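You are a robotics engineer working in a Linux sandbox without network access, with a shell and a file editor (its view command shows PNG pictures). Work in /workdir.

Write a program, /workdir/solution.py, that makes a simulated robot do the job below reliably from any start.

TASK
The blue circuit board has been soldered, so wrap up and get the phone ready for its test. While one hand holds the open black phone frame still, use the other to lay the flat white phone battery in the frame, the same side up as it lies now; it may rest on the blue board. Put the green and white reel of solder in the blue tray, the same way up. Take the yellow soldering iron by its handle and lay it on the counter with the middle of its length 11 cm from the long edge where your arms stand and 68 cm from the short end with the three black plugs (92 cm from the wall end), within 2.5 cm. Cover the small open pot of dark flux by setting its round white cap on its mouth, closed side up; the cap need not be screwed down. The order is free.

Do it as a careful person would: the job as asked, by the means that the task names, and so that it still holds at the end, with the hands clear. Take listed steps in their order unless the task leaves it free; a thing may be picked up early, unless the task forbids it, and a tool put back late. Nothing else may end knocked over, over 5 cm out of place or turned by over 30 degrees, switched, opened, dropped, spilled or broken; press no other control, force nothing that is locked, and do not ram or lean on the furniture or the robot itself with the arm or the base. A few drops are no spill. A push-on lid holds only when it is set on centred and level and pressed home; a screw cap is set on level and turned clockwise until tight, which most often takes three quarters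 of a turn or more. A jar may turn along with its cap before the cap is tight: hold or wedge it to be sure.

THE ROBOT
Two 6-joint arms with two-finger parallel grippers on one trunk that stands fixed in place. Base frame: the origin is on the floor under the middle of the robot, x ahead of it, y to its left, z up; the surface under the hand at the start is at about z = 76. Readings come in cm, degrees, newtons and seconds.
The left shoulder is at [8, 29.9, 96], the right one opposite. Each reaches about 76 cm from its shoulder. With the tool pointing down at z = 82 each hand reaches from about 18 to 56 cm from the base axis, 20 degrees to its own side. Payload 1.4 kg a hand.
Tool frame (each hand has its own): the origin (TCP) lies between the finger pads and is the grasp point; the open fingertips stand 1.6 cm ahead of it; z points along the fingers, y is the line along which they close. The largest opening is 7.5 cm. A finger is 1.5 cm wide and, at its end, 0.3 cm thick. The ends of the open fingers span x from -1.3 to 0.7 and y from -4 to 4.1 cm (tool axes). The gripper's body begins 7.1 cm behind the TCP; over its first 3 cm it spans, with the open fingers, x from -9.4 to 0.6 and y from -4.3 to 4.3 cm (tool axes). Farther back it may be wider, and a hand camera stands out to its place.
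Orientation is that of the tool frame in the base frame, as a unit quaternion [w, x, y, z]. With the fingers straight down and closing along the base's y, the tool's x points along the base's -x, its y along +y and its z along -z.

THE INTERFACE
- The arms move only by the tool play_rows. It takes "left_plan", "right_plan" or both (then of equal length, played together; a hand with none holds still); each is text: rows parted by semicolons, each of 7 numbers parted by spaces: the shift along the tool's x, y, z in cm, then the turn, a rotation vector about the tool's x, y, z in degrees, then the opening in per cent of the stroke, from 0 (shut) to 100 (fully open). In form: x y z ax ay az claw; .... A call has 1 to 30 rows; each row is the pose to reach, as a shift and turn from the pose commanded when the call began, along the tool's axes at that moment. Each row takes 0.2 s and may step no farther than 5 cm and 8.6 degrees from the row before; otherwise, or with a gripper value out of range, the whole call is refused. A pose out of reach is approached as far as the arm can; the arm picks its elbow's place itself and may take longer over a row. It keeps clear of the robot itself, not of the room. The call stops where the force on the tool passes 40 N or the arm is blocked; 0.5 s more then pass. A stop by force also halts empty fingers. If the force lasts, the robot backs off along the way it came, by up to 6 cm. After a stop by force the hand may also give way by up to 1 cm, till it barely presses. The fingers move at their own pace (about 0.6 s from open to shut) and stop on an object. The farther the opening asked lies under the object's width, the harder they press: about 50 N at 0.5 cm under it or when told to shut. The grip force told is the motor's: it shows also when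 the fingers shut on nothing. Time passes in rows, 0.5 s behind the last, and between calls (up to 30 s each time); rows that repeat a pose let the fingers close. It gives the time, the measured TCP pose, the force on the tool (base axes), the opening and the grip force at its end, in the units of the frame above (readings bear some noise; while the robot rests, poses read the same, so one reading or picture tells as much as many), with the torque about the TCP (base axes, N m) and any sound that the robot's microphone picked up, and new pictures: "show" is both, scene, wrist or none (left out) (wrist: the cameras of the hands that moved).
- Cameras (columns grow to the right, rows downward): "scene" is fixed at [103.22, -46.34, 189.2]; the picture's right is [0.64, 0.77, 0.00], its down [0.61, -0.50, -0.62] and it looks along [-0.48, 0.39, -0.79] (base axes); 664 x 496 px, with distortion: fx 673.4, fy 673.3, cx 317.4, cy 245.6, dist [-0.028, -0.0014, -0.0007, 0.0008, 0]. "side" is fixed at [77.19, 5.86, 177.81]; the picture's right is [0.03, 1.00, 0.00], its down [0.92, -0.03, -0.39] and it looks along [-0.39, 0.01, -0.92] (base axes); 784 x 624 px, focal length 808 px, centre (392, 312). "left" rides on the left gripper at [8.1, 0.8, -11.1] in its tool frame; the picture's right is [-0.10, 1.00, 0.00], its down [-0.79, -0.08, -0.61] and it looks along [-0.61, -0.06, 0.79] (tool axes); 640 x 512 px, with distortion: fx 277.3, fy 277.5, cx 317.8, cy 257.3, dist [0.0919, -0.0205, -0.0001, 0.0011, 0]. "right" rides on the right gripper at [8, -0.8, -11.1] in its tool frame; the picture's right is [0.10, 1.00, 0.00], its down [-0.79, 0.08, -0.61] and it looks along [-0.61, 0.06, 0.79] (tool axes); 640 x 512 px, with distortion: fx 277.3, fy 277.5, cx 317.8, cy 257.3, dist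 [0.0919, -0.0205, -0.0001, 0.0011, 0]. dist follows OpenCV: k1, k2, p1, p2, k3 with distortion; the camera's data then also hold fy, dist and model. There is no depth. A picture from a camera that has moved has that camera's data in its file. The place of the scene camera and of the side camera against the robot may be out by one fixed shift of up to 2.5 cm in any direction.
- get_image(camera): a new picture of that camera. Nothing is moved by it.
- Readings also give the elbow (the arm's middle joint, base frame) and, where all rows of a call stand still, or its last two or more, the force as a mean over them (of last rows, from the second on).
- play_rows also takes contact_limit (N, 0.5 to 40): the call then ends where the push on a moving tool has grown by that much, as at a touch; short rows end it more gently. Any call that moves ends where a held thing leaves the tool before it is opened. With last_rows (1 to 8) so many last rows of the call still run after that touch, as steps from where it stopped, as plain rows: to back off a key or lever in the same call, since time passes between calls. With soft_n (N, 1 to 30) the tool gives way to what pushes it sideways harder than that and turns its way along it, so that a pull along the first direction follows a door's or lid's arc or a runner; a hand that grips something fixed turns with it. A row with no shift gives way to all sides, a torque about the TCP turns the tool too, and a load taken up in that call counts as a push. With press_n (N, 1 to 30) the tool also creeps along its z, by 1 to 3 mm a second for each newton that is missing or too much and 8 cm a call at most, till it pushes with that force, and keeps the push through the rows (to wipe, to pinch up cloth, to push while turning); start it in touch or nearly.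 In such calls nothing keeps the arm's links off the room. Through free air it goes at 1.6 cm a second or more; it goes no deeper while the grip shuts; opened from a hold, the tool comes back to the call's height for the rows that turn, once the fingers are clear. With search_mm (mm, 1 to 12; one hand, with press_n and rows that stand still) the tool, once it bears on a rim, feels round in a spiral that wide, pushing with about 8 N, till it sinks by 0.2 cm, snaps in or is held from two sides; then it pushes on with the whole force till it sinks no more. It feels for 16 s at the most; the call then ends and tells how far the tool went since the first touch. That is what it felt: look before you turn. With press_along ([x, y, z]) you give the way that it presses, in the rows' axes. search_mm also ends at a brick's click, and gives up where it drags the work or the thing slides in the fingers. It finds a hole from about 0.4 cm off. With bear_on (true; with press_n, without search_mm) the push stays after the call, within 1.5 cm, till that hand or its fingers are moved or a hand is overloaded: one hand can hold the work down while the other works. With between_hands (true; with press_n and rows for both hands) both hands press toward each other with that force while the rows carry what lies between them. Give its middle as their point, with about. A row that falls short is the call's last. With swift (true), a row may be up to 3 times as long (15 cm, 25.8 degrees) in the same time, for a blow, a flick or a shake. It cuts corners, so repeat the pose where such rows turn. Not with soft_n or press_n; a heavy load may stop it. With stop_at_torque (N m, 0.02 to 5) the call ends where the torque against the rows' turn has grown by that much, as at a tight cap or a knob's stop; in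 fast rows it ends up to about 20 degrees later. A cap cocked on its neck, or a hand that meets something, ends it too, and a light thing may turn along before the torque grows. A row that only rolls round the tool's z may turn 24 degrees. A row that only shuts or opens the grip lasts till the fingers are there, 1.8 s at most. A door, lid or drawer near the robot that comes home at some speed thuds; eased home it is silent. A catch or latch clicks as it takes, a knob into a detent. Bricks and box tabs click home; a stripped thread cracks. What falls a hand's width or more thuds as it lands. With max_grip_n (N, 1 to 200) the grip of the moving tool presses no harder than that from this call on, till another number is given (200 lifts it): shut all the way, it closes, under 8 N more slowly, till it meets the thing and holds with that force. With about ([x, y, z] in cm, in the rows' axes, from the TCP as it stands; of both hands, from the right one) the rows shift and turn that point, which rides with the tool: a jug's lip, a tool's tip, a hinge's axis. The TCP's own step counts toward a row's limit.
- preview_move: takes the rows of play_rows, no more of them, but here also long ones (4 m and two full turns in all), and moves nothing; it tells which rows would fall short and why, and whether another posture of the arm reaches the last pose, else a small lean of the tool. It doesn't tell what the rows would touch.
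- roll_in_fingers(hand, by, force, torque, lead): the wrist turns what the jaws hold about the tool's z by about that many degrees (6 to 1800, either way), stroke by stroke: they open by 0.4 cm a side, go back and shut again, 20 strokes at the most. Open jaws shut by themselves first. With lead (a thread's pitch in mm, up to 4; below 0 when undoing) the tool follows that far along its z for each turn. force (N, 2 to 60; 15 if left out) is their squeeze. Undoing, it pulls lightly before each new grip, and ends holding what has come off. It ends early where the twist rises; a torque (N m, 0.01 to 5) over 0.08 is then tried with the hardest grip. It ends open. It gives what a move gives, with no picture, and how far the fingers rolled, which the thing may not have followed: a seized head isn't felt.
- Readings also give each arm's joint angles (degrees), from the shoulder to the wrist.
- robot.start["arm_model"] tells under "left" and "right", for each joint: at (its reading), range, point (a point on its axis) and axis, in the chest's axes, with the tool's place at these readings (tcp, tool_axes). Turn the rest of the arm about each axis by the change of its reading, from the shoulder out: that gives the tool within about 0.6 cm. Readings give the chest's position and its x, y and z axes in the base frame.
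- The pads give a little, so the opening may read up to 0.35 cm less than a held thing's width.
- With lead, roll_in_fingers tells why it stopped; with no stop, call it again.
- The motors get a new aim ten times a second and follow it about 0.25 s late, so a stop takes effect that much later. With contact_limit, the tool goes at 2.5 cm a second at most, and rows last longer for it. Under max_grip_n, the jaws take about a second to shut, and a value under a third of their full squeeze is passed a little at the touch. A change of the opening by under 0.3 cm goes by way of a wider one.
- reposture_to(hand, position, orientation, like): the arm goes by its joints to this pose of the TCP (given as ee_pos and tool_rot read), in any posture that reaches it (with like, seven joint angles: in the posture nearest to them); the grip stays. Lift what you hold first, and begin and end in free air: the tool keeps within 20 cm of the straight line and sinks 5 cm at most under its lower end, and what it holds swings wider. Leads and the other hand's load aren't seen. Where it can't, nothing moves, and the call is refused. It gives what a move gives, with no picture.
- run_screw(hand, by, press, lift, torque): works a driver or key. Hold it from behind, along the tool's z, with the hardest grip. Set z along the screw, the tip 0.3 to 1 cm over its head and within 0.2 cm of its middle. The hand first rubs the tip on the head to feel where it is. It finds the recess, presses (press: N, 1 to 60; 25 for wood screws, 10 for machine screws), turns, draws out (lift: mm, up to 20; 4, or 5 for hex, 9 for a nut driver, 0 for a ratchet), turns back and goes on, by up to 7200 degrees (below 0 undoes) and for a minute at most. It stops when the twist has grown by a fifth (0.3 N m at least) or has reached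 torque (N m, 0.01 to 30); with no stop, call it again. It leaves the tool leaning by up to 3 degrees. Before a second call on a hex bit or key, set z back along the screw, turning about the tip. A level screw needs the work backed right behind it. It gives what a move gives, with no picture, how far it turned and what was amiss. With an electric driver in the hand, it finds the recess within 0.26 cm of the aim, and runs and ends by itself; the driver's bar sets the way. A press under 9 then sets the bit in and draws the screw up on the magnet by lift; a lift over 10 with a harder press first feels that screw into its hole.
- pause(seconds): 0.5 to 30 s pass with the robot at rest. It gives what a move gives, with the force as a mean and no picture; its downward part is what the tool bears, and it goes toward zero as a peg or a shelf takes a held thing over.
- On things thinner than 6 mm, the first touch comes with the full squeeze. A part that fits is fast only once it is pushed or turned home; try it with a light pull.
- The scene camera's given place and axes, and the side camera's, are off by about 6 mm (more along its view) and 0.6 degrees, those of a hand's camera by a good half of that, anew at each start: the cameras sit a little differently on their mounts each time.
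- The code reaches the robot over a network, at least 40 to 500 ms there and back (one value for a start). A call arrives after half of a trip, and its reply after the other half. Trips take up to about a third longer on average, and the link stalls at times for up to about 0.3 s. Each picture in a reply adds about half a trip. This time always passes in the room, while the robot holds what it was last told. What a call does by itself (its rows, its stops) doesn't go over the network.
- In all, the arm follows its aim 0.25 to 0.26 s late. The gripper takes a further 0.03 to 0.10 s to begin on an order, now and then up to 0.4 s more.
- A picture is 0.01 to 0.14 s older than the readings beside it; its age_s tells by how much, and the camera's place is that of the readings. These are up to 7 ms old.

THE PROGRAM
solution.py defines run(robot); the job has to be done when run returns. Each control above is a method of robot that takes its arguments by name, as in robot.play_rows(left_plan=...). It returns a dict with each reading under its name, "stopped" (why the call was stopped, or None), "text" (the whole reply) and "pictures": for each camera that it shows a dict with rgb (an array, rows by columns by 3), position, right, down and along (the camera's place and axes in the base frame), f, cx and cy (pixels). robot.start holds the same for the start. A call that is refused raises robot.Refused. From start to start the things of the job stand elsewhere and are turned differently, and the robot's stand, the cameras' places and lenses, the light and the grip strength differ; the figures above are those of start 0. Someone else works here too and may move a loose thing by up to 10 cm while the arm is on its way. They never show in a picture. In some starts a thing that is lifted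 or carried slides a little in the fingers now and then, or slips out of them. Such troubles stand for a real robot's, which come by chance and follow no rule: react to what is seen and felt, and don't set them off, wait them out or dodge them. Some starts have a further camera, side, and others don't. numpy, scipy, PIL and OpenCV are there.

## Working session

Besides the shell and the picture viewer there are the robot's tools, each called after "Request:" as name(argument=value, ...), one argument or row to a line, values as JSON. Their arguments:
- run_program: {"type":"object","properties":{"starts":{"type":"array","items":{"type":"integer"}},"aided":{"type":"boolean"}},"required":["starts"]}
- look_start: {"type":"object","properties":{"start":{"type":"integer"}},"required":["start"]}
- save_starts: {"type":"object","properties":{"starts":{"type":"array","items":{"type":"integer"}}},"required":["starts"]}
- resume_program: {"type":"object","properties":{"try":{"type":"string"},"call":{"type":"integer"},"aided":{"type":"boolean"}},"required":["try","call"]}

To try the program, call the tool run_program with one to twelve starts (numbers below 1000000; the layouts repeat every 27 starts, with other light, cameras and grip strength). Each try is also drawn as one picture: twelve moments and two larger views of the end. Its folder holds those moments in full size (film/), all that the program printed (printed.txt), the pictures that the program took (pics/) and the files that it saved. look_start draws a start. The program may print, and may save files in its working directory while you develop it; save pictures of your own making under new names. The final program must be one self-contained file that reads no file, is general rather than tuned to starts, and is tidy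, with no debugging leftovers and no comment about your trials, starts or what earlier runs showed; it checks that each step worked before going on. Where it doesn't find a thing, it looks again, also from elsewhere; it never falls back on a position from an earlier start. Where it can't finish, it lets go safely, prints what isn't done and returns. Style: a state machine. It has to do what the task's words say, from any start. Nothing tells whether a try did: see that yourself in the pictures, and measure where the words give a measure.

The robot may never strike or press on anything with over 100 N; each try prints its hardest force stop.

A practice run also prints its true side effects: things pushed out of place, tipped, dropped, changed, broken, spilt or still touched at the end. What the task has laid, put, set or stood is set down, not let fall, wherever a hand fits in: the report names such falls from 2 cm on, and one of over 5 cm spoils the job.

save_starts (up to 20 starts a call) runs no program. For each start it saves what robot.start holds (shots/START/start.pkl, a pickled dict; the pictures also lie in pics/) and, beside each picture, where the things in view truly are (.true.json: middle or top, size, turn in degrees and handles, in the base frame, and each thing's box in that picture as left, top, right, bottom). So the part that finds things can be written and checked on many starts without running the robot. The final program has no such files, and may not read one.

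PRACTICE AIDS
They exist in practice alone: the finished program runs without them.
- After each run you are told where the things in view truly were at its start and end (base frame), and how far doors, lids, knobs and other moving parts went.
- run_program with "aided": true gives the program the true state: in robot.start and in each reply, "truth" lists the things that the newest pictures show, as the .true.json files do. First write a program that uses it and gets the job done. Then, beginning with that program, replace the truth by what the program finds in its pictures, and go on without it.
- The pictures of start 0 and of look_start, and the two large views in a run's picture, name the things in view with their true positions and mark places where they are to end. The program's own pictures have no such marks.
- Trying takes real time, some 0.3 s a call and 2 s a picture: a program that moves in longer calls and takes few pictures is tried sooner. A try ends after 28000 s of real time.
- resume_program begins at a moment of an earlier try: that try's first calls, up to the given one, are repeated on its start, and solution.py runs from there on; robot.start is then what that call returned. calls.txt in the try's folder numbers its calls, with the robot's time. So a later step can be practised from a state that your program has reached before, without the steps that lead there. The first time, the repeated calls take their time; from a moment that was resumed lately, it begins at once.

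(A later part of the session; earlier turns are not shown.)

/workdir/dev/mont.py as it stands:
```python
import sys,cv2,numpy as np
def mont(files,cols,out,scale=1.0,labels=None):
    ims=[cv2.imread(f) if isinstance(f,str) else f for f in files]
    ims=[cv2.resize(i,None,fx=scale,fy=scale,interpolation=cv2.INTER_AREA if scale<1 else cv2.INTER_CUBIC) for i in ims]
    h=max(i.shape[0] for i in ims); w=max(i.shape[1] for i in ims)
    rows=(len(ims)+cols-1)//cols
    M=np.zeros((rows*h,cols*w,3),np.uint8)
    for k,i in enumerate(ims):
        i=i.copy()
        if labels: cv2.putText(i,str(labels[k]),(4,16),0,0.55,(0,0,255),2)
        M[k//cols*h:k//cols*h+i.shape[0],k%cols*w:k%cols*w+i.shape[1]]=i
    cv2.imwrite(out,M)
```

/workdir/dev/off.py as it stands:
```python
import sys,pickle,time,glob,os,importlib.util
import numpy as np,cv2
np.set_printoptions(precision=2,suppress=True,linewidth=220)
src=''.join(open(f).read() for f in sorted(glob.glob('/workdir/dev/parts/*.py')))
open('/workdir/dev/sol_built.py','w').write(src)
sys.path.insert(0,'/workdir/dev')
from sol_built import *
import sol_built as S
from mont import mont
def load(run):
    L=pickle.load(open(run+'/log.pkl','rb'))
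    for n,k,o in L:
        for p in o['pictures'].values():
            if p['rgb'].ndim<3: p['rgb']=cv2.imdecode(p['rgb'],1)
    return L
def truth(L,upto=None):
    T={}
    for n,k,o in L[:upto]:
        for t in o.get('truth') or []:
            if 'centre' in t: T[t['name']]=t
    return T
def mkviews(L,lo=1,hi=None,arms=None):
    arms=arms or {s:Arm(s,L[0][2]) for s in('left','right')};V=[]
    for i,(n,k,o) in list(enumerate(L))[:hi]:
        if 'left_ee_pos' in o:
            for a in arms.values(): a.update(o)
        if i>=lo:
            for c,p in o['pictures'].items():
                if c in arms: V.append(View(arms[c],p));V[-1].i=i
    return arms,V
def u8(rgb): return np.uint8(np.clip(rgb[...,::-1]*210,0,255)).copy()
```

```bash
cd /workdir && python3 - <<'E'
import sys; sys.path.insert(0,'/workdir/dev')
from off import *
L=load('/workdir/runs/007_start0')
for name in ('solder reel','yellow soldering iron','white flux pot cap','small flux pot','white phone battery','blue circuit board','black back cover','metal shield plate'):
    last=None
    for i,(n,k,o) in enumerate(L):
        for t in o.get('truth') or []:
            if t['name']==name and 'centre' in t:
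                s=(t['centre'],t['yaw'],t['tilt'],t['foot_top_z'])
                if s!=last: print(name,i,s,t['size'] if last is None else '')
                last=s
ims=[L[i][2]['pictures'][c]['rgb'][y0:y1,x0:x1,::-1] for i,c,y0,y1,x0,x1 in ((53,'right',0,200,220,420),(52,'right',60,260,220,420),(1694,'left',70,270,210,410),(1705,'left',100,300,220,420),(1706,'left',80,280,210,410),(1692,'left',120,320,220,420))]
mont(ims,3,'dev/m.png',2.5)
E
```

```text
solder reel 0 ([52.3, -28.6, 77.5], 61.0, 0, [76.0, 79.0]) [5.4, 7.7, 3.0]
solder reel 40 ([52.3, -28.7, 77.5], 61.0, 0, [76.0, 79.0]) 
solder reel 41 ([51.3, -28.7, 79.4], 61.0, 2, [77.7, 81.1]) 
solder reel 42 ([46.8, -12.9, 80.8], 62.0, 1, [79.3, 82.4]) 
solder reel 43 ([46.9, -12.5, 80.2], 61.0, 1, [78.7, 81.8]) 
solder reel 44 ([46.9, -12.3, 79.1], 61.0, 0, [77.6, 80.6]) 
solder reel 45 ([46.8, -12.3, 78.6], 61.0, 0, [77.1, 80.1]) 
solder reel 46 ([47.1, -12.2, 78.5], 61.0, 0, [77.0, 80.0]) 
solder reel 47 ([46.7, -12.4, 78.1], 61.0, 0, [76.6, 79.6]) 
solder reel 48 ([46.8, -12.3, 77.9], 61.0, 0, [76.4, 79.4]) 
solder reel 49 ([46.9, -12.3, 77.9], 61.0, 0, [76.4, 79.4]) 
solder reel 50 ([47.1, -12.2, 77.9], 61.0, 0, [76.4, 79.4]) 
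yellow soldering iron 0 ([58.3, 10.1, 77.1], 121.0, 2, [75.6, 78.6]) [26.9, 2.2, 2.2]
yellow soldering iron 17 ([58.3, 10.1, 77.1], 122.0, 2, [75.6, 78.6]) 
yellow soldering iron 18 ([57.5, 10.3, 78.3], 121.0, 4, [76.4, 80.2]) 
yellow soldering iron 19 ([51.4, 1.2, 81.5], -170.0, 1, [80.3, 82.7]) 
yellow soldering iron 20 ([51.0, 1.0, 80.2], -169.0, 2, [78.7, 81.6]) 
yellow soldering iron 21 ([51.2, 0.7, 79.7], -169.0, 1, [78.3, 81.0]) 
yellow soldering iron 22 ([50.8, 1.1, 78.0], -169.0, 2, [76.4, 79.5]) 
yellow soldering iron 23 ([51.2, 0.8, 78.0], -169.0, 1, [76.7, 79.3]) 
yellow soldering iron 24 ([50.9, 1.0, 77.4], -169.0, 1, [76.0, 78.7]) 
yellow soldering iron 26 ([51.0, 0.9, 77.4], -169.0, 1, [76.0, 78.7]) 
yellow soldering iron 27 ([51.1, 0.8, 77.3], -169.0, 1, [76.0, 78.7]) 
yellow soldering iron 28 ([51.0, 1.1, 77.1], -171.0, 1, [75.8, 78.4]) 
yellow soldering iron 220 ([51.0, 1.2, 77.1], -171.0, 1, [75.8, 78.4]) 
yellow soldering iron 1682 ([51.1, -0.3, 77.1], -164.0, 1, [75.8, 78.5]) 
white flux pot cap 0 ([44.8, 44.0, 76.5], -90.0, 0, [76.0, 76.9]) [3.5, 3.4, 1.0]
white flux pot cap 1692 ([44.8, 44.1, 76.5], -90.0, 0, [76.0, 77.0]) 
white flux pot cap 1693 ([44.4, 44.0, 82.6], -90.0, 2, [82.0, 83.1]) 
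white flux pot cap 1694 ([55.9, 32.9, 85.3], -90.0, 1, [84.8, 85.8]) 
white flux pot cap 1695 ([55.8, 32.8, 84.3], -90.0, 0, [83.8, 84.8]) 
white flux pot cap 1696 ([55.8, 32.9, 83.2], -90.0, 0, [82.7, 83.7]) 
white flux pot cap 1697 ([55.8, 32.9, 82.3], -90.0, 0, [81.9, 82.8]) 
white flux pot cap 1698 ([55.7, 32.9, 82.1], -90.0, 0, [81.6, 82.6]) 
white flux pot cap 1699 ([55.6, 32.9, 81.5], -90.0, 0, [81.0, 82.0]) 
white flux pot cap 1700 ([55.5, 32.9, 81.2], -90.0, 1, [80.7, 81.7]) 
white flux pot cap 1701 ([55.8, 32.9, 80.9], -90.0, 0, [80.4, 81.4]) 
white flux pot cap 1702 ([55.9, 32.9, 80.9], -90.0, 1, [80.4, 81.4]) 
white flux pot cap 1703 ([55.9, 32.9, 80.7], -90.0, 0, [80.2, 81.2]) 
small flux pot 0 ([55.6, 32.9, 78.3], -78.0, 0, [76.0, 80.7]) [3.1, 3.1, 4.7]
small flux pot 1701 ([55.7, 32.9, 78.4], -78.0, 0, [76.0, 80.7]) 
small flux pot 1702 ([55.9, 32.9, 78.3], -78.0, 0, [76.0, 80.7]) 
small flux pot 1703 ([55.9, 32.9, 78.4], -78.0, 0, [76.0, 80.7]) 
small flux pot 1705 ([55.9, 32.9, 78.3], -78.0, 0, [76.0, 80.7]) 
white phone battery 0 ([45.3, 33.0, 76.3], 71.0, 0, [76.0, 76.5]) [6.3, 4.5, 0.6]
white phone battery 65 ([45.2, 33.0, 76.3], 71.0, 0, [76.0, 76.6]) 
white phone battery 66 ([44.2, 33.0, 77.1], 71.0, 2, [76.7, 77.4]) 
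white phone battery 67 ([44.9, 32.9, 78.3], 88.0, 2, [77.9, 78.7]) 
white phone battery 76 ([44.9, 32.8, 78.3], 88.0, 2, [77.9, 78.7]) 
white phone battery 77 ([48.1, 27.3, 80.6], 90.0, 8, [79.8, 81.5]) 
white phone battery 78 ([48.5, 27.0, 80.6], 90.0, 8, [79.7, 81.4]) 
white phone battery 82 ([48.5, 27.0, 80.6], 90.0, 8, [79.8, 81.4]) 
white phone battery 85 ([48.6, 27.0, 80.6], 90.0, 8, [79.8, 81.4]) 
white phone battery 86 ([48.6, 26.9, 80.6], 90.0, 8, [79.8, 81.4]) 
white phone battery 94 ([48.7, 26.9, 80.6], 90.0, 8, [79.8, 81.4]) 
white phone battery 95 ([48.6, 26.9, 80.6], 90.0, 8, [79.7, 81.4]) 
white phone battery 96 ([48.6, 26.9, 80.6], 90.0, 8, [79.8, 81.4]) 
white phone battery 100 ([48.7, 26.9, 80.6], 90.0, 8, [79.8, 81.4]) 
white phone battery 102 ([48.7, 26.8, 80.6], 90.0, 8, [79.8, 81.4]) 
white phone battery 113 ([48.7, 26.8, 80.6], 90.0, 8, [79.7, 81.4]) 
white phone battery 118 ([48.8, 26.8, 80.6], 90.0, 8, [79.7, 81.4]) 
white phone battery 119 ([48.8, 26.7, 80.6], 90.0, 8, [79.7, 81.4]) 
white phone battery 128 ([48.8, 26.7, 80.5], 90.0, 8, [79.7, 81.4]) 
white phone battery 137 ([48.8, 26.7, 80.5], 90.0, 8, [79.7, 81.3]) 
white phone battery 139 ([48.8, 26.6, 80.5], 90.0, 8, [79.7, 81.3]) 
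white phone battery 141 ([48.9, 26.6, 80.5], 90.0, 8, [79.7, 81.3]) 
white phone battery 163 ([48.9, 26.5, 80.5], 90.0, 8, [79.7, 81.3]) 
white phone battery 169 ([49.0, 26.5, 80.5], 90.0, 8, [79.7, 81.3]) 
white phone battery 196 ([49.0, 26.4, 80.5], 90.0, 8, [79.7, 81.3]) 
white phone battery 197 ([49.0, 26.4, 80.4], 90.0, 8, [79.6, 81.2]) 
white phone battery 225 ([49.1, 26.4, 80.4], 90.0, 8, [79.6, 81.2]) 
white phone battery 248 ([49.1, 26.3, 80.4], 90.0, 8, [79.6, 81.2]) 
white phone battery 283 ([49.1, 26.3, 80.4], 90.0, 8, [79.6, 81.1]) 
white phone battery 294 ([49.1, 26.3, 80.3], 90.0, 8, [79.6, 81.1]) 
white phone battery 309 ([49.1, 26.3, 80.3], 90.0, 8, [79.5, 81.1]) 
white phone battery 347 ([49.1, 26.2, 80.3], 90.0, 8, [79.5, 81.1]) 
white phone battery 407 ([49.1, 26.2, 80.3], 90.0, 8, [79.5, 81.0]) 
white phone battery 434 ([49.1, 26.2, 80.2], 90.0, 8, [79.5, 81.0]) 
white phone battery 470 ([49.1, 26.2, 80.2], 90.0, 8, [79.4, 81.0]) 
white phone battery 583 ([49.1, 26.2, 80.2], 90.0, 8, [79.4, 80.9]) 
white phone battery 622 ([49.1, 26.2, 80.1], 90.0, 8, [79.4, 80.9]) 
white phone battery 623 ([49.1, 26.1, 80.1], 90.0, 8, [79.4, 80.9]) 
white phone battery 658 ([49.1, 26.1, 80.1], 90.0, 8, [79.3, 80.9]) 
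white phone battery 678 ([49.2, 26.1, 80.1], 90.0, 8, [79.3, 80.9]) 
white phone battery 681 ([49.2, 26.0, 80.1], 90.0, 8, [79.3, 80.8]) 
white phone battery 683 ([49.2, 26.0, 80.0], 90.0, 8, [79.3, 80.8]) 
white phone battery 685 ([49.2, 26.0, 80.0], 90.0, 8, [79.2, 80.8]) 
white phone battery 687 ([49.1, 26.0, 80.0], 90.0, 8, [79.2, 80.8]) 
white phone battery 691 ([49.1, 26.0, 80.0], 90.0, 8, [79.2, 80.7]) 
white phone battery 692 ([49.1, 25.9, 79.9], 90.0, 8, [79.2, 80.7]) 
white phone battery 693 ([49.1, 25.9, 79.9], 90.0, 8, [79.1, 80.7]) 
white phone battery 699 ([49.0, 25.9, 79.9], 90.0, 8, [79.1, 80.7]) 
white phone battery 701 ([49.0, 25.9, 79.9], 90.0, 8, [79.1, 80.6]) 
white phone battery 702 ([49.0, 25.9, 79.8], 90.0, 8, [79.0, 80.6]) 
white phone battery 704 ([49.0, 25.8, 79.8], 90.0, 8, [79.0, 80.6]) 
white phone battery 711 ([49.0, 25.8, 79.8], 89.0, 8, [79.0, 80.6]) 
white phone battery 713 ([48.9, 25.8, 79.7], 89.0, 8, [78.9, 80.6]) 
white phone battery 714 ([48.9, 25.8, 79.7], 89.0, 8, [78.9, 80.5]) 
white phone battery 718 ([48.6, 24.8, 79.6], 88.0, 8, [78.8, 80.4]) 
white phone battery 719 ([48.6, 24.8, 79.6], 88.0, 8, [78.7, 80.4]) 
white phone battery 720 ([48.5, 24.8, 79.6], 88.0, 8, [78.7, 80.4]) 
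white phone battery 721 ([48.5, 24.8, 79.5], 88.0, 8, [78.7, 80.4]) 
white phone battery 723 ([48.5, 24.8, 79.5], 88.0, 8, [78.7, 80.3]) 
white phone battery 730 ([48.5, 24.7, 79.5], 88.0, 8, [78.7, 80.3]) 
white phone battery 733 ([48.5, 24.7, 79.5], 88.0, 8, [78.6, 80.3]) 
white phone battery 735 ([48.4, 24.7, 79.5], 88.0, 8, [78.6, 80.3]) 
white phone battery 737 ([48.4, 24.7, 79.4], 88.0, 8, [78.6, 80.3]) 
white phone battery 741 ([48.4, 24.7, 79.4], 88.0, 8, [78.6, 80.2]) 
white phone battery 751 ([48.3, 24.5, 79.2], 88.0, 8, [78.4, 80.0]) 
white phone battery 752 ([48.3, 24.4, 79.1], 88.0, 8, [78.3, 79.9]) 
white phone battery 754 ([48.3, 24.5, 79.1], 88.0, 8, [78.3, 79.9]) 
white phone battery 757 ([48.2, 24.5, 79.1], 88.0, 8, [78.3, 79.9]) 
white phone battery 777 ([48.5, 24.1, 78.9], 88.0, 7, [78.1, 79.6]) 
white phone battery 779 ([48.5, 24.0, 78.8], 88.0, 6, [78.1, 79.5]) 
white phone battery 782 ([48.6, 24.0, 78.7], 88.0, 6, [78.1, 79.4]) 
white phone battery 783 ([48.6, 24.0, 78.7], 88.0, 6, [78.0, 79.4]) 
white phone battery 790 ([48.6, 23.9, 78.7], 88.0, 6, [78.0, 79.4]) 
white phone battery 796 ([48.7, 23.9, 78.7], 88.0, 6, [78.0, 79.4]) 
white phone battery 804 ([48.7, 23.9, 78.7], 88.0, 6, [78.0, 79.3]) 
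white phone battery 810 ([48.7, 23.8, 78.7], 88.0, 6, [78.0, 79.3]) 
white phone battery 819 ([48.7, 23.8, 78.6], 88.0, 6, [78.0, 79.3]) 
white phone battery 820 ([48.8, 23.8, 78.6], 88.0, 6, [78.0, 79.3]) 
white phone battery 847 ([48.8, 23.7, 78.6], 88.0, 6, [78.0, 79.3]) 
white phone battery 849 ([48.8, 23.7, 78.6], 88.0, 6, [78.0, 79.2]) 
white phone battery 851 ([48.8, 23.7, 78.6], 88.0, 5, [78.0, 79.2]) 
white phone battery 858 ([48.8, 23.7, 78.6], 88.0, 5, [77.9, 79.2]) 
white phone battery 896 ([48.8, 23.7, 78.5], 88.0, 5, [77.9, 79.2]) 
white phone battery 919 ([48.8, 23.6, 78.5], 88.0, 5, [77.9, 79.2]) 
white phone battery 920 ([48.9, 23.6, 78.5], 88.0, 5, [77.9, 79.2]) 
white phone battery 923 ([48.9, 23.6, 78.5], 88.0, 5, [77.9, 79.1]) 
white phone battery 991 ([48.9, 23.6, 78.5], 88.0, 5, [77.8, 79.1]) 
white phone battery 1012 ([48.9, 23.6, 78.4], 88.0, 5, [77.8, 79.1]) 
white phone battery 1023 ([48.9, 23.6, 78.4], 88.0, 5, [77.8, 79.0]) 
white phone battery 1025 ([48.9, 23.5, 78.4], 88.0, 5, [77.8, 79.0]) 
white phone battery 1041 ([48.8, 23.5, 78.4], 88.0, 5, [77.8, 79.0]) 
white phone battery 1056 ([48.8, 23.5, 78.4], 88.0, 5, [77.7, 79.0]) 
white phone battery 1063 ([48.8, 23.5, 78.3], 88.0, 5, [77.7, 79.0]) 
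white phone battery 1067 ([48.8, 23.4, 78.3], 88.0, 5, [77.7, 79.0]) 
white phone battery 1069 ([48.8, 23.4, 78.3], 88.0, 5, [77.7, 78.9]) 
white phone battery 1136 ([48.8, 23.4, 78.3], 88.0, 5, [77.6, 78.9]) 
white phone battery 1145 ([48.8, 23.4, 78.2], 88.0, 5, [77.6, 78.9]) 
white phone battery 1147 ([48.8, 23.3, 78.2], 88.0, 5, [77.6, 78.9]) 
white phone battery 1154 ([48.8, 23.3, 78.2], 88.0, 5, [77.6, 78.8]) 
white phone battery 1297 ([48.8, 23.3, 78.2], 88.0, 5, [77.5, 78.8]) 
white phone battery 1307 ([48.8, 23.3, 78.1], 88.0, 5, [77.5, 78.8]) 
white phone battery 1319 ([48.8, 23.3, 78.1], 88.0, 5, [77.5, 78.7]) 
white phone battery 1335 ([48.8, 23.2, 78.1], 88.0, 5, [77.5, 78.7]) 
white phone battery 1365 ([48.7, 23.2, 78.1], 88.0, 5, [77.5, 78.7]) 
white phone battery 1579 ([48.7, 23.2, 78.1], 88.0, 5, [77.4, 78.7]) 
white phone battery 1637 ([48.7, 23.2, 78.0], 88.0, 5, [77.4, 78.7]) 
white phone battery 1678 ([48.7, 23.3, 76.7], 86.0, 7, [76.0, 77.4]) 
white phone battery 1679 ([48.7, 23.4, 76.7], 86.0, 7, [76.0, 77.4]) 
white phone battery 1681 ([48.7, 23.2, 76.7], 85.0, 7, [76.0, 77.4]) 
blue circuit board 1 ([50.1, 19.9, 76.4], -94.0, 0, [76.3, 76.5]) [9.2, 4.9, 0.2]
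blue circuit board 74 ([50.2, 20.0, 76.4], -94.0, 0, [76.3, 76.5]) 
blue circuit board 75 ([50.3, 20.1, 76.4], -94.0, 0, [76.3, 76.5]) 
blue circuit board 76 ([50.6, 20.5, 76.4], -93.0, 0, [76.3, 76.5]) 
blue circuit board 77 ([53.4, 17.3, 76.4], -92.0, 0, [76.3, 76.5]) 
blue circuit board 78 ([53.7, 16.9, 76.4], -93.0, 0, [76.3, 76.5]) 
blue circuit board 79 ([53.7, 16.9, 76.4], -92.0, 0, [76.3, 76.5]) 
blue circuit board 83 ([53.7, 16.8, 76.4], -92.0, 0, [76.3, 76.5]) 
blue circuit board 88 ([53.8, 16.8, 76.4], -92.0, 0, [76.3, 76.5]) 
blue circuit board 89 ([53.8, 16.7, 76.4], -92.0, 0, [76.3, 76.5]) 
blue circuit board 96 ([53.8, 16.6, 76.4], -92.0, 0, [76.3, 76.5]) 
blue circuit board 104 ([53.8, 16.5, 76.4], -92.0, 0, [76.3, 76.5]) 
blue circuit board 114 ([53.8, 16.4, 76.4], -92.0, 0, [76.3, 76.5]) 
blue circuit board 124 ([53.8, 16.3, 76.4], -92.0, 0, [76.3, 76.5]) 
blue circuit board 133 ([53.8, 16.3, 76.4], -91.0, 0, [76.3, 76.5]) 
blue circuit board 135 ([53.8, 16.2, 76.4], -91.0, 0, [76.3, 76.5]) 
blue circuit board 148 ([53.8, 16.1, 76.4], -91.0, 0, [76.3, 76.5]) 
blue circuit board 155 ([53.9, 16.1, 76.4], -91.0, 0, [76.3, 76.5]) 
blue circuit board 163 ([53.9, 16.0, 76.4], -91.0, 0, [76.3, 76.5]) 
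blue circuit board 180 ([53.9, 15.9, 76.4], -91.0, 0, [76.3, 76.5]) 
blue circuit board 203 ([53.9, 15.8, 76.4], -91.0, 0, [76.3, 76.5]) 
blue circuit board 233 ([53.9, 15.7, 76.4], -91.0, 0, [76.3, 76.5]) 
blue circuit board 276 ([53.9, 15.6, 76.4], -91.0, 0, [76.3, 76.5]) 
blue circuit board 287 ([53.9, 15.6, 76.4], -90.0, 0, [76.3, 76.5]) 
blue circuit board 349 ([53.9, 15.5, 76.4], -90.0, 0, [76.3, 76.5]) 
blue circuit board 504 ([53.9, 15.4, 76.4], -90.0, 0, [76.3, 76.5]) 
blue circuit board 680 ([53.9, 15.5, 76.4], -90.0, 0, [76.3, 76.5]) 
blue circuit board 696 ([53.9, 15.6, 76.4], -90.0, 0, [76.3, 76.5]) 
blue circuit board 703 ([53.9, 15.6, 76.4], -91.0, 0, [76.3, 76.5]) 
blue circuit board 714 ([53.9, 15.7, 76.4], -91.0, 0, [76.3, 76.5]) 
blue circuit board 718 ([54.0, 16.1, 76.4], -91.0, 0, [76.3, 76.5]) 
blue circuit board 724 ([53.9, 16.1, 76.4], -91.0, 0, [76.3, 76.5]) 
blue circuit board 732 ([53.9, 16.2, 76.4], -91.0, 0, [76.3, 76.5]) 
blue circuit board 734 ([53.9, 16.2, 76.4], -92.0, 0, [76.3, 76.5]) 
blue circuit board 751 ([53.9, 16.3, 76.4], -92.0, 0, [76.3, 76.5]) 
blue circuit board 777 ([54.1, 16.1, 76.4], -91.0, 0, [76.3, 76.5]) 
blue circuit board 784 ([54.1, 16.0, 76.4], -91.0, 0, [76.3, 76.5]) 
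blue circuit board 803 ([54.2, 16.0, 76.4], -91.0, 0, [76.3, 76.5]) 
blue circuit board 816 ([54.2, 15.9, 76.4], -91.0, 0, [76.3, 76.5]) 
blue circuit board 907 ([54.2, 15.8, 76.4], -91.0, 0, [76.3, 76.5]) 
blue circuit board 942 ([54.2, 15.8, 76.4], -90.0, 0, [76.3, 76.5]) 
blue circuit board 981 ([54.3, 15.8, 76.4], -90.0, 0, [76.3, 76.5]) 
blue circuit board 1679 ([54.2, 15.9, 76.4], -90.0, 0, [76.3, 76.5]) 
blue circuit board 1681 ([54.0, 15.6, 76.4], -92.0, 0, [76.3, 76.5]) 
black back cover 0 ([57.4, -7.1, 76.3], -128.0, 0, [76.2, 76.4]) [13.0, 5.8, 0.2]
metal shield plate 0 ([55.2, -7.5, 76.5], -128.0, 0, [76.4, 76.6]) [3.7, 1.5, 0.2]
```

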